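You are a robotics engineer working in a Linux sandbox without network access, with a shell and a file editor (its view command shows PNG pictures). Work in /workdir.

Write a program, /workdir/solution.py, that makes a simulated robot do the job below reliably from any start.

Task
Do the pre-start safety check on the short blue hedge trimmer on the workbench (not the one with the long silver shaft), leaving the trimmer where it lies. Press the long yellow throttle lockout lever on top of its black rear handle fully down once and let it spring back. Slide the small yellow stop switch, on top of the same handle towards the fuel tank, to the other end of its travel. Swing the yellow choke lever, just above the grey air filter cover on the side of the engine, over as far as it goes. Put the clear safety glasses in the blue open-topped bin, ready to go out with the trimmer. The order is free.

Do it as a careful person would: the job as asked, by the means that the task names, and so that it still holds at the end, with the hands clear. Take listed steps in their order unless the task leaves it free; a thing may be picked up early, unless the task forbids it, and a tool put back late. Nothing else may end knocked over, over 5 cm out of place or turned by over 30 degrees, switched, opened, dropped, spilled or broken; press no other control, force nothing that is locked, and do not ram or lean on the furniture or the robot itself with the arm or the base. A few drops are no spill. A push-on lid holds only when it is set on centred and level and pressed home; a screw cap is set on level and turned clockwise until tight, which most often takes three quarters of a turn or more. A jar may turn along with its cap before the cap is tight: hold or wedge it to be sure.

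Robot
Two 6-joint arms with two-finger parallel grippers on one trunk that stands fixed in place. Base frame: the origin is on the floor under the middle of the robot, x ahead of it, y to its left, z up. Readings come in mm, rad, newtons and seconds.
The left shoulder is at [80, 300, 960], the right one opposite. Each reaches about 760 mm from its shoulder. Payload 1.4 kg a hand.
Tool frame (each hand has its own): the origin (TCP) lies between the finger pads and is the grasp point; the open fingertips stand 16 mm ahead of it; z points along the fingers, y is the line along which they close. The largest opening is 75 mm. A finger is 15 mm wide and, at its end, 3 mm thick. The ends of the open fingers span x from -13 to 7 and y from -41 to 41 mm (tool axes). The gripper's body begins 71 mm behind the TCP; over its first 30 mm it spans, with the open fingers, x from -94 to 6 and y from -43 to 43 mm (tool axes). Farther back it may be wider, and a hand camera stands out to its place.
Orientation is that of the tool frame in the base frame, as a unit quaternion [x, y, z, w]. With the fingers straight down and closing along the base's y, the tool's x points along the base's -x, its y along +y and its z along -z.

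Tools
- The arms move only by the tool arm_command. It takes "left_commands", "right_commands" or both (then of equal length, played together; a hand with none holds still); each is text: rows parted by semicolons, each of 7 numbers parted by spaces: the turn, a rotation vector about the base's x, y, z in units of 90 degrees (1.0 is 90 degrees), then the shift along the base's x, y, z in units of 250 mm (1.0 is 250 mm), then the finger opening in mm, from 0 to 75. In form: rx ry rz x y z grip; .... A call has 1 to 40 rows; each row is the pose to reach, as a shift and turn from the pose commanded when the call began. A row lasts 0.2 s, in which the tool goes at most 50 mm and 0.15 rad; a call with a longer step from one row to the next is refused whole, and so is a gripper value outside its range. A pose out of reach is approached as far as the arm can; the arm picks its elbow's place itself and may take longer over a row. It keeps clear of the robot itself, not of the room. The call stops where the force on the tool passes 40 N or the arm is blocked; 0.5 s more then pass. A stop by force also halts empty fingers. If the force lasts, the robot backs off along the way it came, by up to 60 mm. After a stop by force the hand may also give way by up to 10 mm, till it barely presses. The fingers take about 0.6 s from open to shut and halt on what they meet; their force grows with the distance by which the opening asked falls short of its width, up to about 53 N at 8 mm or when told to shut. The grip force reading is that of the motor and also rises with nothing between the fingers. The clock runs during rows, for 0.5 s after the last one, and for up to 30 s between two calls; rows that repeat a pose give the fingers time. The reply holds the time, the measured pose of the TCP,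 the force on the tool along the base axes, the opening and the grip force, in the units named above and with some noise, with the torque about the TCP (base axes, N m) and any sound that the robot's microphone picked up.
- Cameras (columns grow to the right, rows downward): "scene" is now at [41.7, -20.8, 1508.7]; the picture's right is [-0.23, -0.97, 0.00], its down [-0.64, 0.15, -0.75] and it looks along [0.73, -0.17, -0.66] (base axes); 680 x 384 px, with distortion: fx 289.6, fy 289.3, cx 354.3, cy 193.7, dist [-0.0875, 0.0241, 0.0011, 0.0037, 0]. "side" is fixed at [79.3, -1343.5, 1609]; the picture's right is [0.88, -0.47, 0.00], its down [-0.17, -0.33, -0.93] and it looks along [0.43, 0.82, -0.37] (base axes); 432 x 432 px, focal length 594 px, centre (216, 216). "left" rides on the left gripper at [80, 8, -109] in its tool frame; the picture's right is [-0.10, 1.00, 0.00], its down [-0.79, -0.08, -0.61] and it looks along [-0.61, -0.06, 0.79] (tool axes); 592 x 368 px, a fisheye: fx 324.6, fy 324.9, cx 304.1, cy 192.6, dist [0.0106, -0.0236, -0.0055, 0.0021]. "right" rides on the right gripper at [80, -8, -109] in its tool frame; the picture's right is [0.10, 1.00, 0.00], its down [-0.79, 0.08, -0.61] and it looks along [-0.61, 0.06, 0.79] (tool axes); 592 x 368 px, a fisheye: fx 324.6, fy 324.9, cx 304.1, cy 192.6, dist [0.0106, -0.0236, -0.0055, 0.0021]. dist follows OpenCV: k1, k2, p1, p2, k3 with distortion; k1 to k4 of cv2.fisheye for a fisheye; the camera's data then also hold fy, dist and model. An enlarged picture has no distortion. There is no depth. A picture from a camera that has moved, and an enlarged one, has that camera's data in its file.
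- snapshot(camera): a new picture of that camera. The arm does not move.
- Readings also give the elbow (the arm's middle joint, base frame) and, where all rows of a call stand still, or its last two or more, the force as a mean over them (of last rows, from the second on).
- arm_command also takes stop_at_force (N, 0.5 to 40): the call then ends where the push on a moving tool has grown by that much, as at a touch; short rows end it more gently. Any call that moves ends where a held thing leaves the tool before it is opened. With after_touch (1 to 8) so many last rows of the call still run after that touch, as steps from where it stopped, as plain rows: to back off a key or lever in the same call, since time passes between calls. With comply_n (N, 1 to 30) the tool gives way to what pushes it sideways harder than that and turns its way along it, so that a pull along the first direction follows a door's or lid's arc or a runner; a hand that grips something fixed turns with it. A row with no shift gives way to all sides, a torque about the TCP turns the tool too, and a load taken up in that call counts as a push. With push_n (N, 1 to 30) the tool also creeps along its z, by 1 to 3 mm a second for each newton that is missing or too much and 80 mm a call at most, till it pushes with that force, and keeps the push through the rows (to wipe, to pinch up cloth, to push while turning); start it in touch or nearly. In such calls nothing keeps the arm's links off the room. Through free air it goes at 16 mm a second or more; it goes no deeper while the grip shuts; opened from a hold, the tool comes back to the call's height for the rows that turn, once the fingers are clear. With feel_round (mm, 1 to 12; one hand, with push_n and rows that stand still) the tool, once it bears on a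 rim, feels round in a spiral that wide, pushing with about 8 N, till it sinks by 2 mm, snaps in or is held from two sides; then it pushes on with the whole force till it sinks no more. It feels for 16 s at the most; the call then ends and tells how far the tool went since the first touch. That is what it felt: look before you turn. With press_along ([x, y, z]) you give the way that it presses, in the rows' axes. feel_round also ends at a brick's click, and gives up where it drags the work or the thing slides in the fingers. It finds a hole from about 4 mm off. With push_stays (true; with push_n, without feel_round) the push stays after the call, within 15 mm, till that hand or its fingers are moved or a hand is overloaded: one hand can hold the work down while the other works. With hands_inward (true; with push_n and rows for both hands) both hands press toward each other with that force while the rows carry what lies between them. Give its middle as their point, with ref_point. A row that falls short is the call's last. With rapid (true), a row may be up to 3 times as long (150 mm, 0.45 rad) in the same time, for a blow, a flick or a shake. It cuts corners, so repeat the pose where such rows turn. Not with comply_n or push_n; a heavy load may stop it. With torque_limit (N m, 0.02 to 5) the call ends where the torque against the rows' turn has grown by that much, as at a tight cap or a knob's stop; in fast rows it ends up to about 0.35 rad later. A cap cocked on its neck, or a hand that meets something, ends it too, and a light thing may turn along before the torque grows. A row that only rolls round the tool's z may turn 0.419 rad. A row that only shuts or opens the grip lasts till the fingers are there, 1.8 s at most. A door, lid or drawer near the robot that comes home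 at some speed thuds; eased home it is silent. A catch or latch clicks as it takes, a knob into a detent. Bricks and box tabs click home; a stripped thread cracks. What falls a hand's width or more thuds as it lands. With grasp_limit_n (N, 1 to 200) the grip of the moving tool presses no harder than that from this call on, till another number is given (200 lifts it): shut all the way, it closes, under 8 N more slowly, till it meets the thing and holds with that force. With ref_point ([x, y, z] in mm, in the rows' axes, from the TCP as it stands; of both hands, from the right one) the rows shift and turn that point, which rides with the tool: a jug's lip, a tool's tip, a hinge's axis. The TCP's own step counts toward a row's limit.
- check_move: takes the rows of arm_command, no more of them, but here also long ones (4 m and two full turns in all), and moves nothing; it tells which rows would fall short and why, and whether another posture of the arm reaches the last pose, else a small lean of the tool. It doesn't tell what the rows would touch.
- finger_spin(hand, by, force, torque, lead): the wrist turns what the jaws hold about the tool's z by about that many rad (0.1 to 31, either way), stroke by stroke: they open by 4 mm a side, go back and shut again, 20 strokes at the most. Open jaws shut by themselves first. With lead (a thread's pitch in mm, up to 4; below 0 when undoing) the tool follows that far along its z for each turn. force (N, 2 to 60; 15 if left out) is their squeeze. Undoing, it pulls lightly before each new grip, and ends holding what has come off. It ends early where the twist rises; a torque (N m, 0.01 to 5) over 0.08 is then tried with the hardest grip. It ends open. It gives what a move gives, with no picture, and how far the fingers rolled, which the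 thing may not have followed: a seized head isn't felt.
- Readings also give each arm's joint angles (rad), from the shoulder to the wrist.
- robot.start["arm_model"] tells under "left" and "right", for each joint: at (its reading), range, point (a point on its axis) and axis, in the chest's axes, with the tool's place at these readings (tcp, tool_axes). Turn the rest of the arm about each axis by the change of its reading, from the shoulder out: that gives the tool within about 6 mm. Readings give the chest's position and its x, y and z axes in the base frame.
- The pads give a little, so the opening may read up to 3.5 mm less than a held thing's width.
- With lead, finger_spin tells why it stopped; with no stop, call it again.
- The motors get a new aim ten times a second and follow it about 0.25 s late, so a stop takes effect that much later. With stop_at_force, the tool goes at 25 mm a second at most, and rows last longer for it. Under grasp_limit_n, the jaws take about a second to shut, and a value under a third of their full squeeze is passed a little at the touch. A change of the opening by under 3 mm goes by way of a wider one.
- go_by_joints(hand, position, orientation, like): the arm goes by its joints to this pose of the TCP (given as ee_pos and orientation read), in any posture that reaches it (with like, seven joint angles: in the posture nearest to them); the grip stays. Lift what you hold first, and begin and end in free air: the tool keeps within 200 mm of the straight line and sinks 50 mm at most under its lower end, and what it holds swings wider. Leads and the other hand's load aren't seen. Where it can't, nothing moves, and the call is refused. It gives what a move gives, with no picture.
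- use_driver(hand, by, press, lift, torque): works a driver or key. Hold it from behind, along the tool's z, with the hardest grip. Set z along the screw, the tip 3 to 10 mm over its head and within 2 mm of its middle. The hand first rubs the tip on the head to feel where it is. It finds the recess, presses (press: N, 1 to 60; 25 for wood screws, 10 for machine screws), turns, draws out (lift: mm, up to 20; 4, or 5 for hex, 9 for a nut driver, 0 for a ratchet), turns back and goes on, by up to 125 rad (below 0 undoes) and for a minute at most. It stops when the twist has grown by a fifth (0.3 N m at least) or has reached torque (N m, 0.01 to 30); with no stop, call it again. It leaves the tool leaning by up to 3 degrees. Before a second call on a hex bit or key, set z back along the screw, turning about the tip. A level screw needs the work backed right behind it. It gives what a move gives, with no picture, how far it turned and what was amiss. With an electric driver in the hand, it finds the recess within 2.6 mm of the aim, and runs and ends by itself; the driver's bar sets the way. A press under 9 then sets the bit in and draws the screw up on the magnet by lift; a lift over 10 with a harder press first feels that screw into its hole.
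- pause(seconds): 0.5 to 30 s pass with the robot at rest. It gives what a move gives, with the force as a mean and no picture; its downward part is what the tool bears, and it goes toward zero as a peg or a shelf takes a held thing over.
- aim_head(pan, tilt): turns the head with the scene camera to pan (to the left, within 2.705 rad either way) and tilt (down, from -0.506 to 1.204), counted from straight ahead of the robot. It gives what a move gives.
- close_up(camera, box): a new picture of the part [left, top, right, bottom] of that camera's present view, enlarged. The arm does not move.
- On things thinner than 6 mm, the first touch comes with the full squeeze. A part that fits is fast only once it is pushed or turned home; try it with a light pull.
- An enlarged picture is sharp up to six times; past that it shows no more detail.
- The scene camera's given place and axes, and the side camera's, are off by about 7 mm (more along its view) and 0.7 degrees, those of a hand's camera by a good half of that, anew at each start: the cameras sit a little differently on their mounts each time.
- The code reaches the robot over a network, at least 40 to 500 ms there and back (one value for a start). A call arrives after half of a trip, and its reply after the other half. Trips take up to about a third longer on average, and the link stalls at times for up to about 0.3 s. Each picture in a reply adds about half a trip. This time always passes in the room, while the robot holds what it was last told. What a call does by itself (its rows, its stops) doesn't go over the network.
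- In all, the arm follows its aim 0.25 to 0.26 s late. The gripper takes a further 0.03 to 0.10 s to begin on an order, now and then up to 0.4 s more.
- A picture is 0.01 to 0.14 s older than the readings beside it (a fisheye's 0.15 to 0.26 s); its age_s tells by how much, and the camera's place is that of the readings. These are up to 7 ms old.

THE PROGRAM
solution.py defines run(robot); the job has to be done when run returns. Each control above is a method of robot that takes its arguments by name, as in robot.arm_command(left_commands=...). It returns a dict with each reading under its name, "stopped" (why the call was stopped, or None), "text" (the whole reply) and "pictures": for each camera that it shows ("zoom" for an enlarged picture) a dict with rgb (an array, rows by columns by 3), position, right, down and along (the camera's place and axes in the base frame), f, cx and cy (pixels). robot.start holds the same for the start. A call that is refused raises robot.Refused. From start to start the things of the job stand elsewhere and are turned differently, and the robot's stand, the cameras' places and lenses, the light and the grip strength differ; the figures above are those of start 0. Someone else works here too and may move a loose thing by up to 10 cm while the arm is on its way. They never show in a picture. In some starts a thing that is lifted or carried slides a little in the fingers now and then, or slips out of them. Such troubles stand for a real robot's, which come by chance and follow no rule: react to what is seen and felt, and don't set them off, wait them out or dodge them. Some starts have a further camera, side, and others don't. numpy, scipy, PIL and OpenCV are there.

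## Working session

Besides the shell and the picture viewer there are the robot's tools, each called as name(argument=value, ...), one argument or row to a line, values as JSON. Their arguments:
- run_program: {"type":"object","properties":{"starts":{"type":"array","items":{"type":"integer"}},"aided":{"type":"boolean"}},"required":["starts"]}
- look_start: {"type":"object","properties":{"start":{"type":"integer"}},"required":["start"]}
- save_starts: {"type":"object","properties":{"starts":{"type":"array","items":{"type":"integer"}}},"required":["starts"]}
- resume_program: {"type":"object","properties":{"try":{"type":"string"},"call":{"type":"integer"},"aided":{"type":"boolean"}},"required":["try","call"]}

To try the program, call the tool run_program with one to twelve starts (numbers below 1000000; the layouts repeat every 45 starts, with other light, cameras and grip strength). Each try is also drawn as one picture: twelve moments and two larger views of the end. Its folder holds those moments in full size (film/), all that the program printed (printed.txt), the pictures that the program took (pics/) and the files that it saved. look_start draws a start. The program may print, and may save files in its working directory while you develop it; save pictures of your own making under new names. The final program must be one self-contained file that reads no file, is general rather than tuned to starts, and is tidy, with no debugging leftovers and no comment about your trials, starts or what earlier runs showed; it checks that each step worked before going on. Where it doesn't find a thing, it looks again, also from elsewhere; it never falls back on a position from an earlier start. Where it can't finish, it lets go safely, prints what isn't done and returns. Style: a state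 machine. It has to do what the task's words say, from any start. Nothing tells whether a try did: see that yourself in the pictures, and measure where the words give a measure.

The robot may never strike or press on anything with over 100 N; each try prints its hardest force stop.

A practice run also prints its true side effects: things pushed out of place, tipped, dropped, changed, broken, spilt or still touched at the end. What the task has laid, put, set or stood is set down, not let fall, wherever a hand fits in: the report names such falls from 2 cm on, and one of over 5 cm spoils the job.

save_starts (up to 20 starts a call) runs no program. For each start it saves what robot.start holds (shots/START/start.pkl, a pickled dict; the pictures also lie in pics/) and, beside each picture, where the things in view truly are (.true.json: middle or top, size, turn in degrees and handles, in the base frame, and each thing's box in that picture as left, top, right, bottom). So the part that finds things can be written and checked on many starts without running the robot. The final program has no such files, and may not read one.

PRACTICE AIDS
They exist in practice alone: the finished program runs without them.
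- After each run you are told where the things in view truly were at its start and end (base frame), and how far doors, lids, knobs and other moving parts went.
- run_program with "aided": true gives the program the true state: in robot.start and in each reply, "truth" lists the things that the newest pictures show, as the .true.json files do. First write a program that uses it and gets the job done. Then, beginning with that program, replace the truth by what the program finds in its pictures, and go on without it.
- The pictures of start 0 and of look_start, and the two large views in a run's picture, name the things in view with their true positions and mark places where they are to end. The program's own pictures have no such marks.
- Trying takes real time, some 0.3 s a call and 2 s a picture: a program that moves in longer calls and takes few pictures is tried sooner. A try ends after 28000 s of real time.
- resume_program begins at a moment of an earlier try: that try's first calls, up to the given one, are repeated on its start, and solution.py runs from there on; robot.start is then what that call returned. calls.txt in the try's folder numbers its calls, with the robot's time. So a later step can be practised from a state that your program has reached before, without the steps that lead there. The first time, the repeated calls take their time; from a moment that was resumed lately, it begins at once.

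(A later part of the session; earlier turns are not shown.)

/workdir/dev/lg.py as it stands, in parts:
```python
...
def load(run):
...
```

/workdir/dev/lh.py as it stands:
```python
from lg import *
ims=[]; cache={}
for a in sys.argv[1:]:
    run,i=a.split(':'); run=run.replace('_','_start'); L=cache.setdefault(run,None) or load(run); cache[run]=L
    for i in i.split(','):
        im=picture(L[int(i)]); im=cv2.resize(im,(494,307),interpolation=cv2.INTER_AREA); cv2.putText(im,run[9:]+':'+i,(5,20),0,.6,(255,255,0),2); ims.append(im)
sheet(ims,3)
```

run_program(
  starts=[126,134,113,121,114,118],
  aided=true,
)

```text
start 126: the program ran to its end; ended at 420 s after 151 calls; force stops 0; side effects: safety glasses on the floor; trimmer lockout was not taken as far as it goes; trimmer choke was not taken as far as it goes; picture: runs/032_start126/film.png
truly, at the start (base frame, mm): short hedge trimmer throttle lockout lever middle [740.0, 338.0, 1046.0], turned to -0.0 degrees (shut 0.0, open 9.0); short hedge trimmer stop switch middle [740.0, 279.0, 1065.0], slid to -0.0 (shut 0.0, open 11.0); short hedge trimmer choke lever middle [678.0, 67.0, 1065.0], turned to 0.0 degrees (shut 0.0, open 45.0); safety glasses middle [549.0, 10.0, 941.0], turned 103.0 degrees; parts bin middle [751.0, -378.0, 982.0], turned -146.0 degrees; safety glasses right temple middle [525.0, 9.0, 947.0], turned to -0.0 degrees (shut 0.0, open 88.0); safety glasses left temple middle [520.0, -1.0, 947.0], turned to 0.0 degrees (shut 0.0, open 88.0); short hedge trimmer primer bulb middle [682.0, 126.0, 995.0], slid to -0.0 (shut 0.0, open 6.0); short hedge trimmer filter cover knob middle [636.0, 73.0, 1023.0], turned to 0.0 degrees (shut 0.0, open 90.0); short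 hedge trimmer throttle trigger middle [740.0, 300.0, 1012.0], turned to -0.0 degrees (shut 0.0, open 22.0); short hedge trimmer air filter cover middle [651.0, 73.0, 1024.0], turned to 0.0 degrees (shut 0.0, open 100.0); short hedge trimmer fuel cap middle [740.0, 198.0, 1062.0], turned -90.0 degrees; short hedge trimmer starter handle middle [695.0, 163.0, 1123.0], slid to -0.0 (shut 0.0, open 450.0); short hedge trimmer middle [742.0, 154.0, 1024.0], turned -90.0 degrees
truly, at the end (base frame, mm): short hedge trimmer throttle lockout lever middle [740.0, 338.0, 1046.0], turned to -0.0 degrees (shut 0.0, open 9.0); short hedge trimmer stop switch middle [740.0, 279.0, 1065.0], slid to -0.0 (shut 0.0, open 11.0); short hedge trimmer choke lever middle [678.0, 67.0, 1065.0], turned to 0.0 degrees (shut 0.0, open 45.0); safety glasses middle [342.0, 134.0, 21.0], turned -101.0 degrees; parts bin middle [751.0, -378.0, 982.0], turned -146.0 degrees
truly, parts that move: short hedge trimmer throttle lockout lever turns from 0 (shut) to 9 (open) degrees: -0 at the start, -0 to -0 on the way, -0 at the end; short hedge trimmer stop switch slides from 0 (shut) to 11 (open) mm: -0 at the start, -0 to -0 on the way, -0 at the end; short hedge trimmer choke lever turns from 0 (shut) to 45 (open) degrees: 0 at the start, 0 to 0 on the way, 0 at the end; safety glasses right temple turns from 0 (shut) to 88 (open) degrees: -0 at the start, -0 to 1.7 on the way, 1.7 at the end; safety glasses left temple turns from 0 (shut) to 88 (open) degrees: 0 at the start, 0 to 10.9 on the way, 10.9 at the end; short hedge trimmer primer bulb slides from 0 (shut) to 6 (open) mm: -0 at the start, -0 to -0 on the way, -0 at the end; short hedge trimmer filter cover knob turns from 0 (shut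) to 90 (open) degrees: 0 at the start, 0 to 0 on the way, 0 at the end; short hedge trimmer throttle trigger turns from 0 (shut) to 22 (open) degrees: -0 at the start, -0 to -0 on the way, -0 at the end
Trouble: the glasses could not be recognised from the hand.
Trouble: the glasses could not be recognised from the hand.
Trouble: the glasses could not be recognised from the hand.
Trouble: the glasses are not seen in the bin.
Trouble: the glasses are not seen in the bin.
Not done: glasses.

start 134: the program ran to its end; ended at 478 s after 159 calls; force stops 0; side effects: safety glasses on the floor; trimmer lockout was not taken as far as it goes; trimmer choke was not taken as far as it goes; picture: runs/032_start134/film.png
truly, at the start (base frame, mm): short hedge trimmer throttle lockout lever middle [733.0, 320.0, 1046.0], turned to -0.0 degrees (shut 0.0, open 9.0); short hedge trimmer stop switch middle [733.0, 261.0, 1065.0], slid to -0.0 (shut 0.0, open 11.0); short hedge trimmer choke lever middle [671.0, 49.0, 1065.0], turned to 0.0 degrees (shut 0.0, open 45.0); safety glasses middle [711.0, -202.0, 941.0], turned -169.0 degrees; parts bin middle [716.0, -388.0, 982.0], turned 6.0 degrees; safety glasses right temple middle [712.0, -226.0, 947.0], turned to -0.0 degrees (shut 0.0, open 88.0); safety glasses left temple middle [722.0, -231.0, 947.0], turned to -0.0 degrees (shut 0.0, open 88.0); short hedge trimmer primer bulb middle [675.0, 108.0, 995.0], slid to -0.0 (shut 0.0, open 6.0); short hedge trimmer throttle trigger middle [733.0, 282.0, 1012.0], turned to -0.0 degrees (shut 0.0, open 22.0); short hedge trimmer filter cover knob middle [629.0, 55.0, 1023.0], turned to 0.0 degrees (shut 0.0, open 90.0); short hedge trimmer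 air filter cover middle [644.0, 55.0, 1024.0], turned to 0.0 degrees (shut 0.0, open 100.0); short hedge trimmer fuel cap middle [733.0, 180.0, 1062.0], turned -90.0 degrees; short hedge trimmer starter handle middle [688.0, 145.0, 1123.0], slid to -0.0 (shut 0.0, open 450.0); short hedge trimmer middle [735.0, 136.0, 1024.0], turned -90.0 degrees; short hedge trimmer spark plug boot middle [698.0, -20.0, 1036.0], turned to -0.0 degrees (shut 0.0, open 38.0)
truly, at the end (base frame, mm): short hedge trimmer throttle lockout lever middle [733.0, 320.0, 1046.0], turned to -0.0 degrees (shut 0.0, open 9.0); short hedge trimmer stop switch middle [733.0, 261.0, 1065.0], slid to -0.0 (shut 0.0, open 11.0); short hedge trimmer choke lever middle [671.0, 49.0, 1065.0], turned to 0.0 degrees (shut 0.0, open 45.0); safety glasses middle [336.0, -352.0, 34.0], turned 131.0 degrees; parts bin middle [716.0, -388.0, 982.0], turned 6.0 degrees
truly, parts that move: short hedge trimmer throttle lockout lever turns from 0 (shut) to 9 (open) degrees: -0 at the start, -0 to -0 on the way, -0 at the end; short hedge trimmer stop switch slides from 0 (shut) to 11 (open) mm: -0 at the start, -0 to -0 on the way, -0 at the end; short hedge trimmer choke lever turns from 0 (shut) to 45 (open) degrees: 0 at the start, 0 to 0 on the way, 0 at the end; safety glasses right temple turns from 0 (shut) to 88 (open) degrees: -0 at the start, -0 to 0.9 on the way, 0.7 at the end; safety glasses left temple turns from 0 (shut) to 88 (open) degrees: -0 at the start, -0 to 1 on the way, 0.9 at the end; short hedge trimmer primer bulb slides from 0 (shut) to 6 (open) mm: -0 at the start, -0 to -0 on the way, -0 at the end; short hedge trimmer throttle trigger turns from 0 (shut) to 22 (open) degrees: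 -0 at the start, -0 to -0 on the way, -0 at the end; short hedge trimmer filter cover knob turns from 0 (shut) to 90 (open) degrees: 0 at the start, 0 to 0 on the way, 0 at the end
Trouble: the glasses could not be recognised from the hand.
Trouble: the hand could not be lined up with the glasses.
Trouble: the hand could not be lined up with the glasses.
Trouble: the glasses are not seen in the bin.
Trouble: the glasses are not seen in the bin.
Not done: glasses.

start 113: the program ran to its end; ended at 80 s after 46 calls; force stops 0; side effects: trimmer lockout was not taken as far as it goes; trimmer choke was not taken as far as it goes; picture: runs/032_start113/film.png
truly, at the start (base frame, mm): short hedge trimmer throttle lockout lever middle [740.0, 298.0, 1046.0], turned to -0.0 degrees (shut 0.0, open 9.0); short hedge trimmer stop switch middle [740.0, 239.0, 1065.0], slid to -0.0 (shut 0.0, open 11.0); short hedge trimmer choke lever middle [678.0, 27.0, 1065.0], turned to 0.0 degrees (shut 0.0, open 45.0); safety glasses middle [552.0, -105.0, 941.0], turned 73.0 degrees; parts bin middle [773.0, -396.0, 982.0], turned 109.0 degrees; safety glasses left temple middle [522.0, -100.0, 947.0], turned to -0.0 degrees (shut 0.0, open 88.0); safety glasses right temple middle [531.0, -94.0, 947.0], turned to 0.0 degrees (shut 0.0, open 88.0); short hedge trimmer throttle trigger middle [740.0, 260.0, 1012.0], turned to -0.0 degrees (shut 0.0, open 22.0); short hedge trimmer primer bulb middle [682.0, 86.0, 995.0], slid to -0.0 (shut 0.0, open 6.0); short hedge trimmer filter cover knob middle [636.0, 33.0, 1023.0], turned to 0.0 degrees (shut 0.0, open 90.0); short hedge trimmer air filter cover middle [651.0, 33.0, 1024.0], turned to 0.0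 degrees (shut 0.0, open 100.0); short hedge trimmer fuel cap middle [740.0, 158.0, 1062.0], turned -90.0 degrees; short hedge trimmer starter handle middle [695.0, 123.0, 1123.0], slid to -0.0 (shut 0.0, open 450.0); short hedge trimmer spark plug boot middle [705.0, -42.0, 1036.0], turned to -0.0 degrees (shut 0.0, open 38.0); short hedge trimmer middle [742.0, 114.0, 1024.0], turned -90.0 degrees
truly, at the end (base frame, mm): short hedge trimmer throttle lockout lever middle [740.0, 298.0, 1046.0], turned to -0.0 degrees (shut 0.0, open 9.0); short hedge trimmer stop switch middle [740.0, 239.0, 1065.0], slid to -0.0 (shut 0.0, open 11.0); short hedge trimmer choke lever middle [678.0, 27.0, 1065.0], turned to 0.0 degrees (shut 0.0, open 45.0); safety glasses middle [754.0, -423.0, 945.0], turned -15.0 degrees; parts bin middle [772.0, -396.0, 982.0], turned 109.0 degrees
truly, parts that move: short hedge trimmer throttle lockout lever turns from 0 (shut) to 9 (open) degrees: -0 at the start, -0 to -0 on the way, -0 at the end; short hedge trimmer stop switch slides from 0 (shut) to 11 (open) mm: -0 at the start, -0 to -0 on the way, -0 at the end; short hedge trimmer choke lever turns from 0 (shut) to 45 (open) degrees: 0 at the start, 0 to 0 on the way, 0 at the end; safety glasses left temple turns from 0 (shut) to 88 (open) degrees: -0 at the start, -0 to 3.1 on the way, 2.8 at the end; safety glasses right temple turns from 0 (shut) to 88 (open) degrees: 0 at the start, 0 to 3.2 on the way, 2.6 at the end; short hedge trimmer throttle trigger turns from 0 (shut) to 22 (open) degrees: -0 at the start, -0 to -0 on the way, -0 at the end; short hedge trimmer primer bulb slides from 0 (shut) to 6 (open) mm: -0 at the start, -0 to -0 on the way, -0 at the end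; short hedge trimmer filter cover knob turns from 0 (shut) to 90 (open) degrees: 0 at the start, 0 to 0 on the way, 0 at the end
The whole job is done.

start 121: the program ran to its end; ended at 103 s after 44 calls; force stops 0; side effects: trimmer lockout was not taken as far as it goes; trimmer choke was not taken as far as it goes; safety glasses was let fall 3 cm into its place; picture: runs/032_start121/film.png
truly, at the start (base frame, mm): short hedge trimmer throttle lockout lever middle [740.0, 143.0, 1046.0], turned to -0.0 degrees (shut 0.0, open 9.0); short hedge trimmer stop switch middle [740.0, 84.0, 1065.0], slid to -0.0 (shut 0.0, open 11.0); short hedge trimmer choke lever middle [678.0, -128.0, 1065.0], turned to 0.0 degrees (shut 0.0, open 45.0); safety glasses middle [557.0, -389.0, 941.0], turned -103.0 degrees; parts bin middle [734.0, -474.0, 982.0], turned -173.0 degrees; safety glasses right temple middle [579.0, -399.0, 947.0], turned to -0.0 degrees (shut 0.0, open 88.0); safety glasses left temple middle [588.0, -392.0, 947.0], turned to -0.0 degrees (shut 0.0, open 88.0); short hedge trimmer filter cover knob middle [636.0, -122.0, 1023.0], turned to 0.0 degrees (shut 0.0, open 90.0); short hedge trimmer air filter cover middle [651.0, -122.0, 1024.0], turned to 0.0 degrees (shut 0.0, open 100.0); short hedge trimmer spark plug boot middle [705.0, -197.0, 1036.0], turned to -0.0 degrees (shut 0.0, open 38.0); short hedge trimmer primer bulb middle [682.0, -69.0, 995.0], slid to -0.0 (shut 0.0, open 6.0); short hedge trimmer throttle trigger middle [740.0, 105.0, 1012.0], turned to -0.0 degrees (shut 0.0, open 22.0); short hedge trimmer middle [742.0, -41.0, 1024.0], turned -90.0 degrees
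truly, at the end (base frame, mm): short hedge trimmer throttle lockout lever middle [740.0, 143.0, 1046.0], turned to -0.0 degrees (shut 0.0, open 9.0); short hedge trimmer stop switch middle [740.0, 84.0, 1065.0], slid to -0.0 (shut 0.0, open 11.0); short hedge trimmer choke lever middle [678.0, -128.0, 1065.0], turned to 0.0 degrees (shut 0.0, open 45.0); safety glasses middle [718.0, -475.0, 945.0], turned -89.0 degrees; parts bin middle [734.0, -474.0, 982.0], turned -173.0 degrees
truly, parts that move: short hedge trimmer throttle lockout lever turns from 0 (shut) to 9 (open) degrees: -0 at the start, -0 to -0 on the way, -0 at the end; short hedge trimmer stop switch slides from 0 (shut) to 11 (open) mm: -0 at the start, -0 to -0 on the way, -0 at the end; short hedge trimmer choke lever turns from 0 (shut) to 45 (open) degrees: 0 at the start, 0 to 0 on the way, 0 at the end; safety glasses right temple turns from 0 (shut) to 88 (open) degrees: -0 at the start, -0 to 0.3 on the way, -0 at the end; safety glasses left temple turns from 0 (shut) to 88 (open) degrees: -0 at the start, -0 to 0.2 on the way, 0.1 at the end; short hedge trimmer filter cover knob turns from 0 (shut) to 90 (open) degrees: 0 at the start, 0 to 0 on the way, 0 at the end; short hedge trimmer air filter cover turns from 0 (shut) to 100 (open) degrees: 0 at the start, 0 to 0 on the way, 0 at the end; short hedge trimmer spark plug boot turns from 0 (shut) to 38 (open) degrees: -0 at the start, -0 to -0 on the way, -0 at the end
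The whole job is done.

start 114: the program ran to its end; ended at 86 s after 48 calls; force stops 0; side effects: safety glasses was dropped, not set down; trimmer lockout was not taken as far as it goes; trimmer choke was not taken as far as it goes; safety glasses was let fall 6 cm into its place; picture: runs/032_start114/film.png
truly, at the start (base frame, mm): short hedge trimmer throttle lockout lever middle [690.0, 263.0, 1046.0], turned to -0.0 degrees (shut 0.0, open 9.0); short hedge trimmer stop switch middle [690.0, 204.0, 1065.0], slid to -0.0 (shut 0.0, open 11.0); short hedge trimmer choke lever middle [628.0, -8.0, 1065.0], turned to 0.0 degrees (shut 0.0, open 45.0); safety glasses middle [494.0, -108.0, 941.0], turned -97.0 degrees; parts bin middle [714.0, -461.0, 982.0], turned -15.0 degrees; safety glasses right temple middle [517.0, -115.0, 947.0], turned to -0.0 degrees (shut 0.0, open 88.0); safety glasses left temple middle [525.0, -107.0, 947.0], turned to -0.0 degrees (shut 0.0, open 88.0); short hedge trimmer throttle trigger middle [690.0, 225.0, 1012.0], turned to -0.0 degrees (shut 0.0, open 22.0); short hedge trimmer primer bulb middle [632.0, 51.0, 995.0], slid to -0.0 (shut 0.0, open 6.0); short hedge trimmer spark plug boot middle [655.0, -77.0, 1036.0], turned to -0.0 degrees (shut 0.0, open 38.0); short hedge trimmer filter cover knob middle [586.0, -2.0, 1023.0], turned to 0.0 degrees (shut 0.0, open 90.0); short hedge trimmer fuel cap middle [690.0, 123.0, 1062.0], turned -90.0 degrees; short hedge trimmer air filter cover middle [601.0, -2.0, 1024.0], turned to 0.0 degrees (shut 0.0, open 100.0); short hedge trimmer starter handle middle [645.0, 88.0, 1123.0], slid to -0.0 (shut 0.0, open 450.0); short hedge trimmer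 middle [692.0, 79.0, 1024.0], turned -90.0 degrees
truly, at the end (base frame, mm): short hedge trimmer throttle lockout lever middle [690.0, 263.0, 1046.0], turned to -0.0 degrees (shut 0.0, open 9.0); short hedge trimmer stop switch middle [690.0, 204.0, 1065.0], slid to -0.0 (shut 0.0, open 11.0); short hedge trimmer choke lever middle [628.0, -8.0, 1065.0], turned to 0.0 degrees (shut 0.0, open 45.0); safety glasses middle [782.0, -530.0, 944.0], turned -48.0 degrees; parts bin middle [789.0, -477.0, 982.0], turned -15.0 degrees
truly, parts that move: short hedge trimmer throttle lockout lever turns from 0 (shut) to 9 (open) degrees: -0 at the start, -0 to -0 on the way, -0 at the end; short hedge trimmer stop switch slides from 0 (shut) to 11 (open) mm: -0 at the start, -0 to -0 on the way, -0 at the end; short hedge trimmer choke lever turns from 0 (shut) to 45 (open) degrees: 0 at the start, 0 to 0 on the way, 0 at the end; safety glasses right temple turns from 0 (shut) to 88 (open) degrees: -0 at the start, -0 to 0.4 on the way, -0 at the end; safety glasses left temple turns from 0 (shut) to 88 (open) degrees: -0 at the start, -0 to 0.3 on the way, -0 at the end; short hedge trimmer throttle trigger turns from 0 (shut) to 22 (open) degrees: -0 at the start, -0 to -0 on the way, -0 at the end; short hedge trimmer primer bulb slides from 0 (shut) to 6 (open) mm: -0 at the start, -0 to -0 on the way, -0 at the end; short hedge trimmer spark plug boot turns from 0 (shut) to 38 (open) degrees: -0 at the start, -0 to -0 on the way, -0 at the end
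The whole job is done.

start 118: the program ran to its end; ended at 79 s after 45 calls; force stops 0; side effects: parts bin was pushed out of place; trimmer lockout was not taken as far as it goes; trimmer choke was not taken as far as it goes; picture: runs/032_start118/film.png
truly, at the start (base frame, mm): short hedge trimmer throttle lockout lever middle [740.0, 337.0, 1046.0], turned to -0.0 degrees (shut 0.0, open 9.0); short hedge trimmer stop switch middle [740.0, 278.0, 1065.0], slid to -0.0 (shut 0.0, open 11.0); short hedge trimmer choke lever middle [678.0, 66.0, 1065.0], turned to 0.0 degrees (shut 0.0, open 45.0); safety glasses middle [566.0, -120.0, 941.0], turned -116.0 degrees; parts bin middle [727.0, -383.0, 982.0], turned 157.0 degrees; safety glasses right temple middle [586.0, -135.0, 947.0], turned to -0.0 degrees (shut 0.0, open 88.0); safety glasses left temple middle [596.0, -130.0, 947.0], turned to -0.0 degrees (shut 0.0, open 88.0); short hedge trimmer primer bulb middle [682.0, 125.0, 995.0], slid to -0.0 (shut 0.0, open 6.0); short hedge trimmer filter cover knob middle [636.0, 72.0, 1023.0], turned to 0.0 degrees (shut 0.0, open 90.0); short hedge trimmer throttle trigger middle [740.0, 299.0, 1012.0], turned to -0.0 degrees (shut 0.0, open 22.0); short hedge trimmer air filter cover middle [651.0, 72.0, 1024.0], turned to 0.0 degrees (shut 0.0, open 100.0); short hedge trimmer fuel cap middle [740.0, 197.0, 1062.0], turned -90.0 degrees; short hedge trimmer starter handle middle [695.0, 162.0, 1123.0], slid to -0.0 (shut 0.0, open 450.0); short hedge trimmer middle [742.0, 153.0, 1024.0], turned -90.0 degrees
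truly, at the end (base frame, mm): short hedge trimmer throttle lockout lever middle [740.0, 337.0, 1046.0], turned to -0.0 degrees (shut 0.0, open 9.0); short hedge trimmer stop switch middle [740.0, 278.0, 1065.0], slid to -0.0 (shut 0.0, open 11.0); short hedge trimmer choke lever middle [678.0, 66.0, 1065.0], turned to 0.0 degrees (shut 0.0, open 45.0); safety glasses middle [742.0, -359.0, 944.0], turned -104.0 degrees; parts bin middle [715.0, -312.0, 982.0], turned 164.0 degrees
truly, parts that move: short hedge trimmer throttle lockout lever turns from 0 (shut) to 9 (open) degrees: -0 at the start, -0 to -0 on the way, -0 at the end; short hedge trimmer stop switch slides from 0 (shut) to 11 (open) mm: -0 at the start, -0 to -0 on the way, -0 at the end; short hedge trimmer choke lever turns from 0 (shut) to 45 (open) degrees: 0 at the start, 0 to 0 on the way, 0 at the end; safety glasses right temple turns from 0 (shut) to 88 (open) degrees: -0 at the start, -0 to 0.1 on the way, -0 at the end; safety glasses left temple turns from 0 (shut) to 88 (open) degrees: -0 at the start, -0 to 22.2 on the way, 21.7 at the end; short hedge trimmer primer bulb slides from 0 (shut) to 6 (open) mm: -0 at the start, -0 to -0 on the way, -0 at the end; short hedge trimmer filter cover knob turns from 0 (shut) to 90 (open) degrees: 0 at the start, 0 to 0 on the way, 0 at the end; short hedge trimmer throttle trigger turns from 0 (shut) to 22 (open) degrees: -0 at the start, -0 to -0 on the way, -0 at the end
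The whole job is done.
```

```bash
cd /workdir/runs; for s in 114 118 121; do echo == $s; cat 032_start$s/notes.txt | tr -s ' ' | cut -c1-170 | grep -v "switch\|choke"; done
```

```text
== 114
 travel left 11 [211. 333.]
 travel right 11 [211. 288.]
 L0 t 110/113 [683 119 925] 0 -0.0 -0.0 0.0
TASK glasses 1
 L1 b 0.95/0.84 [ 717 -471 920] -15
 L2 g 0.95 rest 0 [ 494 -112 920] -98
 L3 g 0.97 up [ 0.01 -0.01 1. ] [ 493 -112 920] -98
 travel right 17 [220. 288. 353. 316.]
shift right [ 3. -2.6 2.6]
direct 60 467
plan 0 60 16 x=46 dip=80 fwd=33 lean=20 q=[17, 20, 88, 50, 8, 79] -> fall=32 low=3 tilt=57 roll=-10 clear=2 q=[-14, 61, 30, 21, 15, -5]
 travel right 13 [133. 136. 197. 72.]
 L4 b 0.92/0.95 j=52/3 tip=[-197 7 136] gap=24
replan 140 x=46 dip=80 fwd=33 lean=0 q=None -> fall=49 low=14 tilt=64 roll=-22 clear=0 q=[-14, 63, 28, 12, 0, -24]
 travel right 15 [ 77. 81. 42. 128.]
 L5 g 0.93 j=10/2 tip=[ 52 -37 78] gap=24
 L6 g 0.92 j=3/1 tip=[ 44 -14 52] gap=24
 L7 g 0.84 j=3/1 tip=[ 42 -17 44] gap=24
 L8 g 0.91 j=2/0 tip=[ 41 -18 50] gap=24
 L9 g 0.80 j=2/0 tip=[40 -6 22] gap=24
gap 4.1
 load 4.1 [([493.0, -109.0, 1004.0], -94.0, 27, [962.0, 1046.0]), ([788.0, -480.0, 982.0], -14.0, 0, [920.0, 1045.0])]
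 L10 g held 0.85/0.79 j=3/4 tip=[43 -7 17] gap=4
 travel right 27 [95. 57. 28.]
 !! None ['right hand out of reach, approached as far as the arm can: row 24 (row 24: the arm is stretched; short by 10.0 mm and 0.035 rad)']
 load 4.1 [([740.0, -471.0, 1142.0], -54.0, 78, [1065.0, 1219.0]), ([788.0, -480.0, 982.0], -14.0, 0, [920.0, 1045.0])]
 L11 g held 0.83/0.77 j=2/2 tip=[41 -7 17] gap=4
 L12 b 0.81/0.17 LOST j=25/1 tip=[-37 -23 257] gap=4
 L13 b 0.77/0.10 LOST j=16/1 tip=[-18 -16 252] gap=4
 load 4.1 [([754.0, -477.0, 1086.0], -46.0, 74, [1009.0, 1163.0]), ([787.0, -480.0, 982.0], -14.0, 0, [920.0, 1045.0])]
 L14 g held 0.86/0.81 j=4/1 tip=[43 -9 20] gap=4
 L15 b 0.86/0.40 LOST j=8/2 tip=[ -6 -23 211] gap=4
 load 4.1 [([758.0, -477.0, 1029.0], -40.0, 68, [952.0, 1106.0]), ([785.0, -479.0, 982.0], -14.0, 0, [920.0, 1045.0])]
 L16 b 0.99/0.37 LOST j=17/2 tip=[ -5 -8 143] gap=4
release [ -2.9 -0.3 -18.9] 4.1 [-6.8 1.6 2.8]
[([767.0, -481.0, 1006.0], -39.0, 68, [929.0, 1083.0]), ([786.0, -479.0, 982.0], -14.0, 0, [920.0, 1045.0])]
gap 0.0
 travel right 24 [157. 179. 70.]
 L17 b 0.86/0.97 j=30/1 tip=[-158 3 169] gap=75
 pale 508 0.0
[([782.0, -530.0, 944.0], -48.0, 90, [920.0, 969.0]), ([789.0, -477.0, 982.0], -15.0, 0, [920.0, 1045.0])]
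 travel right 15 [150. 213. 106.]
== 118
 travel left 11 [211. 350.]
 travel right 11 [211. 354.]
 L0 t 102/105 [736 191 918] -0 -0.0 -0.0 0.0
TASK glasses 1
 L1 b 0.98/0.72 [ 727 -389 917] 157
 L2 g 0.88 rest 0 [ 566 -125 915] -116
 L3 g 0.96 up [ 0. -0.01 1. ] [ 565 -126 916] -116
 travel right 17 [221. 354. 370. 306.]
shift right [ 0.6 1.3 -2.9]
direct 53 488
plan 0 53 16 x=46 dip=80 fwd=33 lean=20 q=[16, 32, 71, 59, 14, 97] -> fall=30 low=3 tilt=52 roll=-8 clear=2 q=[-11, 58, 31, 28, 8, -4]
 travel right 12 [154. 213. 167. 58.]
 L4 b 0.93/0.97 j=39/7 tip=[120 70 151] gap=24
replan 23 x=46 dip=80 fwd=33 lean=0 q=None -> fall=19 low=0 tilt=39 roll=2 clear=4 q=[-7, 58, 30, 37, 10, 13]
 travel right 15 [ 76. 103. 42. 58.]
 L5 g 0.96 j=16/3 tip=[ 58 -34 68] gap=24
 L6 g 0.96 j=2/1 tip=[ 40 -15 51] gap=24
 L7 g 0.83 j=2/1 tip=[39 -6 20] gap=24
gap 4.0
 load 4.0 [([565.0, -122.0, 1005.0], -114.0, 26, [963.0, 1047.0]), ([705.0, -290.0, 982.0], 156.0, 0, [920.0, 1045.0])]
 L8 g held 0.92/0.78 j=4/8 tip=[42 -6 15] gap=4
 travel right 23 [99. 11. 16.]
 load 3.6 [([691.0, -368.0, 1102.0], -71.0, 53, [1035.0, 1168.0]), ([705.0, -290.0, 982.0], 156.0, 0, [920.0, 1045.0])]
 L9 g held 0.79/0.73 j=1/5 tip=[41 -6 16] gap=4
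 L10 b 0.69/0.43 LOST j=51/3 tip=[-53 80 193] gap=4
 L11 b 0.64/0.43 LOST j=62/2 tip=[-39 106 198] gap=4
 load 3.6 [([703.0, -370.0, 1060.0], -69.0, 50, [994.0, 1126.0]), ([705.0, -290.0, 982.0], 156.0, 0, [920.0, 1045.0])]
 L12 g held 0.90/0.81 j=4/6 tip=[40 -9 18] gap=4
 L13 b 0.53/0.43 LOST j=52/2 tip=[-62 77 155] gap=4
 load 3.6 [([710.0, -368.0, 1009.0], -66.0, 45, [946.0, 1073.0]), ([713.0, -297.0, 982.0], 160.0, 0, [920.0, 1045.0])]
 L14 b 0.58/0.00 LOST j=20/0 tip=[-44 39 114] gap=4
release [ -3.6 -2.6 -40.5] 3.6 [ 6.2 -0.7 4.3]
[([721.0, -368.0, 1005.0], -68.0, 47, [941.0, 1069.0]), ([717.0, -302.0, 982.0], 163.0, 0, [920.0, 1045.0])]
gap 0.0
 travel right 21 [175. 146. 66.]
 L15 b 0.82/0.93 j=30/8 tip=[ 87 61 171] gap=75
 pale 7563 0.8
[([742.0, -359.0, 944.0], -104.0, 90, [920.0, 969.0]), ([715.0, -312.0, 982.0], 164.0, 0, [920.0, 1045.0])]
 travel right 25 [156. 169. 58.]
== 121
 travel left 11 [211. 440.]
 travel right 11 [211. 327.]
 L0 t 118/122 [746 9 933] 1 -0.0 -0.0 0.0
TASK glasses 1
 L1 b 0.97/0.75 [ 759 -475 922] -172
 L2 g 0.92 rest 0 [ 577 -389 919] -103
 L3 g 0.95 up [-0. 0.01 1. ] [ 577 -390 919] -103
 travel right 17 [220. 312. 325. 355.]
shift right [-5. 1.2 3.7]
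direct 85 284
staged 91 x=-45 dip=85 fwd=32 lean=0 q=None -> fall=41 low=12 tilt=60 roll=10 clear=1 q=[-10, 59, 31, 24, -13, 6]
plan 0 85 20 x=46 dip=85 fwd=32 lean=20 q=[-22, 46, 48, 66, -9, 49] -> fall=43 low=9 tilt=61 roll=-20 clear=1 q=[-12, 60, 29, 24, -3, -21]
 travel right 13 [130. 129. 90. 71.]
 L4 b 0.88/0.92 j=23/3 tip=[134 -16 129] gap=24
replan 56 x=45 dip=85 fwd=32 lean=0 q=None -> fall=38 low=8 tilt=57 roll=-14 clear=1 q=[-14, 58, 30, 29, -6, -21]
 travel right 13 [ 77. 173. 42. 58.]
 L5 g 1.00 j=17/2 tip=[ 42 -15 79] gap=24
 L6 g 0.95 j=3/1 tip=[ 46 -19 50] gap=24
 L7 g 0.86 j=4/1 tip=[38 -4 20] gap=24
gap 4.2
 load 4.2 [([559.0, -389.0, 1005.0], -102.0, 25, [967.0, 1043.0]), ([734.0, -474.0, 982.0], -173.0, 0, [920.0, 1045.0])]
 L8 g held 0.91/0.84 j=5/2 tip=[ 41 -11 14] gap=4
 travel right 21 [92. 82. 21.]
 load 4.2 [([702.0, -438.0, 1098.0], -49.0, 69, [1021.0, 1176.0]), ([734.0, -474.0, 982.0], -173.0, 0, [920.0, 1045.0])]
 L9 g held 0.86/0.80 j=4/1 tip=[ 40 -11 18] gap=4
 L10 b 0.82/0.47 j=7/2 tip=[ 19 -12 209] gap=4
replan 60 x=44 dip=87 fwd=29 lean=0 q=None -> fall=40 low=10 tilt=59 roll=-14 clear=1 q=[-13, 57, 29, 30, -2, -19]
 load 4.2 [([700.0, -430.0, 1098.0], -55.0, 69, [1021.0, 1176.0]), ([734.0, -474.0, 982.0], -173.0, 0, [920.0, 1045.0])]
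 L11 g held 0.91/0.88 j=1/2 tip=[ 39 -11 18] gap=4
 L12 b 0.75/0.43 LOST j=5/1 tip=[ 19 -17 208] gap=4
 load 4.2 [([713.0, -432.0, 1032.0], -47.0, 63, [955.0, 1108.0]), ([734.0, -474.0, 982.0], -173.0, 0, [920.0, 1045.0])]
 L13 b 0.90/0.83 j=16/2 tip=[ -1 -25 138] gap=4
replan 61 x=43 dip=86 fwd=29 lean=0 q=None -> fall=42 low=12 tilt=59 roll=-14 clear=2 q=[-13, 56, 30, 31, 4, -15]
release [ 2.3 -3.2 -2.1] 4.2 [-14.9 2.4 -5.4]
[([707.0, -449.0, 987.0], -52.0, 58, [913.0, 1062.0]), ([734.0, -474.0, 982.0], -173.0, 0, [920.0, 1045.0])]
gap 0.0
 travel right 23 [172. 65. 61.]
 L14 b 0.83/0.88 j=13/2 tip=[ 98 -137 185] gap=74
 pale 1575 0.69
[([718.0, -475.0, 945.0], -89.0, 0, [924.0, 967.0]), ([734.0, -474.0, 982.0], -173.0, 0, [920.0, 1045.0])]
 travel right 18 [169. 77. 87.]
```

```bash
cd /workdir/runs; for s in 126 134; do echo == $s; cat 032_start$s/notes.txt | tr -s ' ' | cut -c1-150 | grep -v "switch\|choke\|travel\|LOST \[" | head -70; done
```

```text
== 126
 L0 t 113/116 [739 200 922] 0 -0.0 -0.0 0.0
TASK glasses 1
 L1 b 0.98/0.87 [ 762 -380 912] -147
 L2 g 0.84 rest 0 [554 13 917] 102
 L3 g 0.86 up [ 0. -0. 1.] [554 13 917] 103
shift right [-2.6 -0.4 7.5]
direct 134 677
staged 55 x=-18 dip=49 fwd=17 lean=0 q=None -> fall=17 low=1 tilt=28 roll=10 clear=5 q=[3, 65, 30, 20, 27, 23]
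stage [302. -61. 945.] 148 [ 29. 11. 100. 60. -37. -92.]
plan 0 55 13 x=-40 dip=58 fwd=-18 lean=10 q=[25, 55, 35, 59, -22, -48] -> fall=40 low=25 tilt=45 roll=-24 clear=0 q=[10, 67, 27, 24, 60, 0]
 L4 g 0.84 j=24/6 tip=[-75 18 49] gap=24
 L5 g 0.25 LOST j=6/2 tip=[-51 -6 44] gap=24
TROUBLE the glasses could not be recognised from the hand
 L6 t 114/116 [740 201 921] 0 -0.0 -0.0 0.0
TASK glasses 2
 L7 b 0.98/0.90 [ 761 -379 913] -147
 L8 g 0.84 rest 0 [553 13 918] 103
 L9 g 0.88 up [ 0.01 -0. 1. ] [554 13 917] 103
direct 134 559
staged 55 x=-18 dip=49 fwd=17 lean=0 q=None -> fall=15 low=0 tilt=27 roll=9 clear=5 q=[3, 64, 30, 20, 25, 21]
stage [269. 17. 945.] 163 [ 43. 21. 87. 64. -37. -94.]
plan 0 55 13 x=-40 dip=58 fwd=-18 lean=10 q=[25, 55, 34, 59, -22, -48] -> fall=40 low=25 tilt=45 roll=-24 clear=0 q=[10, 67, 27, 24, 59, 0]
 L10 g 0.84 j=24/6 tip=[-75 13 45] gap=24
 L11 g 0.30 LOST j=8/3 tip=[-45 -9 53] gap=24
TROUBLE the glasses could not be recognised from the hand
 L12 t 111/114 [740 201 921] 0 -0.0 -0.0 0.0
TASK glasses 3
 L13 b 0.98/0.90 [ 762 -380 912] -147
 L14 g 0.85 rest 0 [553 13 919] 103
 L15 g 0.90 up [ 0.01 -0. 1. ] [554 13 917] 103
direct 144 570
staged 61 x=-40 dip=48 fwd=27 lean=0 q=None -> fall=16 low=1 tilt=25 roll=10 clear=5 q=[5, 65, 30, 18, 33, 24]
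stage [291. 51. 945.] -17 [65. 18. 91. 61. 31. 90.]
plan 0 61 16 x=-19 dip=60 fwd=-10 lean=20 q=[28, 58, 30, 62, -20, -66] -> fall=39 low=14 tilt=50 roll=-24 clear=1 q=[10, 66, 29, 22, 60, 0]
 L16 g 0.71 j=22/5 tip=[-53 3 55] gap=24
 L17 g 0.42 LOST j=3/1 tip=[-34 -10 46] gap=24
TROUBLE the glasses could not be recognised from the hand
 L18 t 109/112 [740 201 921] 0 -0.0 -0.0 0.0
TASK glasses 4
 L19 b 0.98/0.92 [ 762 -380 912] -147
 L20 g 0.82 rest 0 [554 13 918] 103
 L21 g 0.89 up [ 0. -0. 1.] [554 13 917] 103
direct 147 590
staged 60 x=-17 dip=60 fwd=16 lean=0 q=None -> fall=23 low=0 tilt=38 roll=7 clear=13 q=[3, 63, 31, 21, 22, 17]
stage [285. -45. 945.] 148 [ 33. 9. 103. 56. -36. -88.]
plan 0 60 13 x=-40 dip=58 fwd=-18 lean=10 q=[25, 55, 35, 59, -22, -48] -> fall=42 low=27 tilt=45 roll=-23 clear=1 q=[10, 67, 27, 23, 59, 1]
 L22 g 0.80 j=20/6 tip=[-73 17 46] gap=24
 L23 g 0.83 j=7/1 tip=[-54 -7 51] gap=24
 L24 g 0.87 j=2/1 tip=[-53 -1 46] gap=24
 L25 g 0.83 j=3/1 tip=[-37 -19 17] gap=24
gap 4.8
 load 4.3 [([555.0, 11.0, 989.0], 98.0, 14, [961.0, 1018.0]), ([751.0, -378.0, 982.0], -146.0, 0, [920.0, 1045.0])]
 L26 g held 0.50/0.39 LOST j=2/6 tip=[-35 -15 18] gap=4
release [ 6.2 2.8 -2.1] 4.2 [-2.6 -0.8 -0.4]
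[([287.0, -40.0, 950.0], 144.0, 6, [926.0, 974.0]), ([751.0, -378.0, 982.0], -146.0, 0, [920.0, 1045.0])]
gap 0.3
 L27 t 111/114 [740 201 921] 0 -0.0 -0.0 0.0
TASK glasses 5
 L28 b 0.98/0.92 [ 762 -380 912] -147
 L29 g 0.51 rest 0 [ 709 -271 922] -148
 L36 g 0.51 rest -90 [874 -8 949] 173
 L44 g 0.53 rest 90 [761 175 942] 9
 L48 g 0.51 rest 0 [1022 -406 917] -21
 L50 g 0.55 rest 90 [854 -93 943] -3
 L52 g 0.53 rest -90 [ 876 -169 953] 0
 L56 g 0.51 rest 90 [764 176 940] 8
 L76 b 0.88/0.90 j=17/6 tip=[ 29 -174 164] gap=75
 pale 0 0.86
[([342.0, 134.0, 21.0], -101.0, 180, [0.0, 43.0]), ([751.0, -378.0, 982.0], -146.0, 0, [920.0, 1045.0])]
TROUBLE the glasses are not seen in the bin
== 134
 L0 t 114/118 [735 178 911] -0 -0.0 -0.0 0.0
TASK glasses 1
 L1 b 0.93/0.87 [ 729 -394 906] 6
 L2 g 0.79 rest 0 [ 710 -201 915] -169
 L3 g 0.78 up [ 0.01 -0.01 1. ] [ 710 -202 914] -169
shift right [ 4.3 0.2 -4.3]
direct 483 309
staged 63 x=-45 dip=85 fwd=32 lean=0 q=None -> fall=25 low=2 tilt=53 roll=-1 clear=3 q=[-7, 59, 29, 33, -8, -7]
stage [319. -79. 944.] 176 [ 58. -2. 123. 26. 45. 48.]
plan 0 63 12 x=-2 dip=36 fwd=9 lean=10 q=[8, 55, 45, 26, -9, 6] -> fall=20 low=15 tilt=20 roll=20 clear=0 q=[-8, 62, 28, 33, -26, 7]
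 L4 g 0.70 j=16/4 tip=[ 61 -19 69] gap=23
 L5 g 0.49 LOST j=5/1 tip=[ 15 -16 37] gap=23
TROUBLE the glasses could not be recognised from the hand
 L6 t 116/118 [735 178 911] -0 -0.0 -0.0 0.0
TASK glasses 2
 L7 b 0.93/0.86 [ 729 -394 906] 6
 L8 g 0.75 rest 0 [ 710 -202 915] -169
 L9 g 0.75 up [ 0.01 -0.01 1. ] [ 711 -202 914] -169
direct 485 305
staged 64 x=47 dip=71 fwd=34 lean=0 q=None -> fall=23 low=2 tilt=36 roll=-11 clear=3 q=[-5, 58, 31, 31, 6, -10]
stage [319. -79. 944.] -79 [ 24. -0. 119. 46. -52. -70.]
plan 0 64 12 x=-2 dip=36 fwd=9 lean=10 q=[8, 55, 45, 26, -9, 6] -> fall=20 low=15 tilt=20 roll=20 clear=0 q=[-8, 62, 28, 33, -26, 7]
 L10 g 0.74 j=17/3 tip=[ 58 -18 68] gap=23
 L11 g 0.52 j=3/1 tip=[ 12 -16 38] gap=23
TROUBLE the hand could not be lined up with the glasses
 L12 t 115/118 [735 179 911] -0 -0.0 -0.0 0.0
TASK glasses 3
 L13 b 0.93/0.83 [ 729 -394 906] 6
 L14 g 0.75 rest 0 [ 673 -216 912] 175
 L15 g 0.77 up [ 0.01 -0. 1. ] [ 673 -215 912] 175
direct 351 276
staged 56 x=-45 dip=85 fwd=32 lean=0 q=None -> fall=25 low=1 tilt=54 roll=1 clear=3 q=[-7, 59, 30, 33, -12, -7]
stage [321. -82. 945.] 175 [ 53. 2. 113. 39. 34. 50.]
plan 0 56 10 x=-0 dip=48 fwd=6 lean=10 q=[9, 55, 37, 45, 2, 17] -> fall=35 low=20 tilt=31 roll=24 clear=1 q=[-10, 60, 32, 27, -30, 11]
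 L16 g 0.89 j=11/3 tip=[ 47 -16 74] gap=23
 L17 g 0.85 j=3/1 tip=[ 17 -19 47] gap=23
 err [-0.1 -1.2 4.4]
 err [-0.9 0.1 6.7]
 err [ 0. -1.8 3.7]
 L18 g 0.86 j=2/0 tip=[ 16 -15 37] gap=23
 err [ 1.6 0.6 -5.8]
 err [ 0.9 0.4 -2. ]
 L19 g 0.88 j=2/1 tip=[ 15 -16 44] gap=23
 !! None ['right hand out of reach, approached as far as the arm can: row 4 (row 4: the arm is stretched; short by 9.0 mm and 0.0 rad)']
 !! None ['right hand out of reach, approached as far as the arm can: row 2 (row 2: the arm is stretched; short by 7.0 mm and 0.017 rad)']
 !! None ['right hand out of reach, approached as far as the arm can: row 2 (row 2: the arm is stretched; short by 8.0 mm and 0.0 rad)']
 L20 g 0.75 j=4/2 tip=[ 1 -19 22] gap=23
 !! None ['right hand out of reach, approached as far as the arm can: row 1 (row 1: the arm is stretched; short by 9.0 mm and 0.052 rad)']
 err [-7.3 -2.4 -3.2]
 !! None ['right hand out of reach, approached as far as the arm can: row 1 (row 1: the arm is stretched; short by 9.0 mm and 0.052 rad)']
 err [ -4. -2.7 -13.1]
TROUBLE the hand could not be lined up with the glasses
 L21 t 115/118 [735 179 911] -0 -0.0 -0.0 0.0
TASK glasses 4
 L22 b 0.92/0.82 [ 730 -394 905] 6
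 L23 g 0.82 rest 0 [ 622 -229 910] 168
 L24 g 0.84 up [0.01 0.01 1. ] [ 621 -228 911] 168
direct 208 277
staged 50 x=-45 dip=85 fwd=32 lean=0 q=None -> fall=25 low=2 tilt=53 roll=2 clear=4 q=[-5, 58, 30, 34, -9, -5]
stage [ 337. -102. 945.] 168 [ 46. 6. 107. 47. 30. 53.]
plan 0 50 4 x=1 dip=54 fwd=5 lean=0 q=[12, 49, 45, 53, 14, 20] -> fall=33 low=16 tilt=35 roll=25 clear=1 q=[-9, 61, 30, 30, -32, 9]
 L25 g 0.79 j=10/4 tip=[ 46 -26 77] gap=23
 L26 g 0.75 j=3/1 tip=[ 15 -18 41] gap=23
 L27 g 0.72 j=4/1 tip=[ -5 -17 18] gap=23
gap 4.2
 load 4.2 [([615.0, -229.0, 1006.0], 167.0, 6, [976.0, 1036.0]), ([716.0, -388.0, 982.0], 6.0, 0, [920.0, 1045.0])]
 L28 g held 0.40/0.28 LOST j=7/3 tip=[ -8 -24 22] gap=4
release [ 0. -2. 1.9] 4.2 [-1.5 -1.2 -1.5]
[([342.0, -96.0, 937.0], 165.0, 3, [913.0, 962.0]), ([716.0, -388.0, 982.0], 6.0, 0, [920.0, 1045.0])]
gap 0.0
```

```bash
cd /workdir/dev; python3 - <<'EOF'
from lg import *
for r in ('032_start114','032_start118'):
    L=load(r); print(r,[(i,d['tr']['parts bin']['centre'][:2] if 'parts bin' in d['tr'] else None) for i,d in enumerate(L)][:9])
print([(i,d['tr']['safety glasses']['centre'][:2],d['tr']['safety glasses']['yaw']) for i,d in enumerate(load('032_start134')) if 'safety glasses' in d['tr']][:30])
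EOF
python3 lh.py 032_114:4 032_118:4 032_126:4,5,23,17 032_134:4,5,11; head -30 ../runs/032_start118/calls.txt | cut -c1-90
```

```text
032_start114 [(0, [714.0, -461.0]), (1, [714.0, -461.0]), (2, [714.0, -461.0]), (3, [714.0, -461.0]), (4, [779.0, -478.0]), (5, [788.0, -480.0]), (6, [788.0, -480.0]), (7, [788.0, -480.0]), (8, [788.0, -480.0])]
032_start118 [(0, [727.0, -383.0]), (1, [727.0, -383.0]), (2, [727.0, -383.0]), (3, [727.0, -383.0]), (4, [713.0, -324.0]), (5, [705.0, -290.0]), (6, [705.0, -290.0]), (7, [705.0, -290.0]), (8, [705.0, -290.0])]
[(0, [711.0, -202.0], -169.0), (1, [711.0, -202.0], -169.0), (2, [711.0, -202.0], -169.0), (3, [711.0, -202.0], -169.0), (4, [711.0, -202.0], -169.0), (5, [711.0, -202.0], -169.0), (6, [711.0, -202.0], -169.0), (7, [711.0, -202.0], -169.0), (8, [711.0, -202.0], -169.0), (9, [711.0, -202.0], -169.0), (10, [711.0, -202.0], -169.0), (11, [711.0, -202.0], -169.0), (12, [671.0, -215.0], 175.0), (13, [671.0, -215.0], 175.0), (14, [671.0, -215.0], 175.0), (15, [671.0, -215.0], 175.0), (16, [671.0, -215.0], 175.0), (17, [671.0, -215.0], 175.0), (18, [671.0, -215.0], 175.0), (19, [671.0, -215.0], 175.0), (20, [671.0, -215.0], 175.0), (21, [618.0, -227.0], 168.0), (22, [618.0, -227.0], 168.0), (23, [618.0, -227.0], 168.0), (24, [618.0, -227.0], 168.0), (25, [618.0, -227.0], 168.0), (26, [618.0, -227.0], 168.0), (27, [618.0, -227.0], 168.0), (28, [615.0, -229.0], 167.0), (29, [336.0, -352.0], 131.0)]
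(921, 1482, 3)
1 1.7 s arm_command
2 3.4 s arm_command
3 4.8 s arm_command
4 6.5 s arm_command
5 9.3 s arm_command
6 12.2 s arm_command
7 13.3 s aim_head
8 13.4 s snapshot
9 13.8 s close_up
10 14.2 s close_up
11 16.5 s close_up
12 18.3 s close_up
13 20.0 s aim_head
14 20.1 s snapshot
15 24.2 s arm_command
16 24.2 s close_up
17 30.6 s arm_command
18 30.7 s snapshot
19 35.7 s arm_command
20 35.7 s snapshot
21 36.9 s arm_command
22 37.7 s arm_command
23 37.7 s snapshot
24 39.2 s arm_command
25 39.2 s snapshot
26 41.6 s arm_command
27 43.2 s arm_command
28 43.2 s snapshot
29 48.8 s arm_command
30 49.8 s arm_command
```

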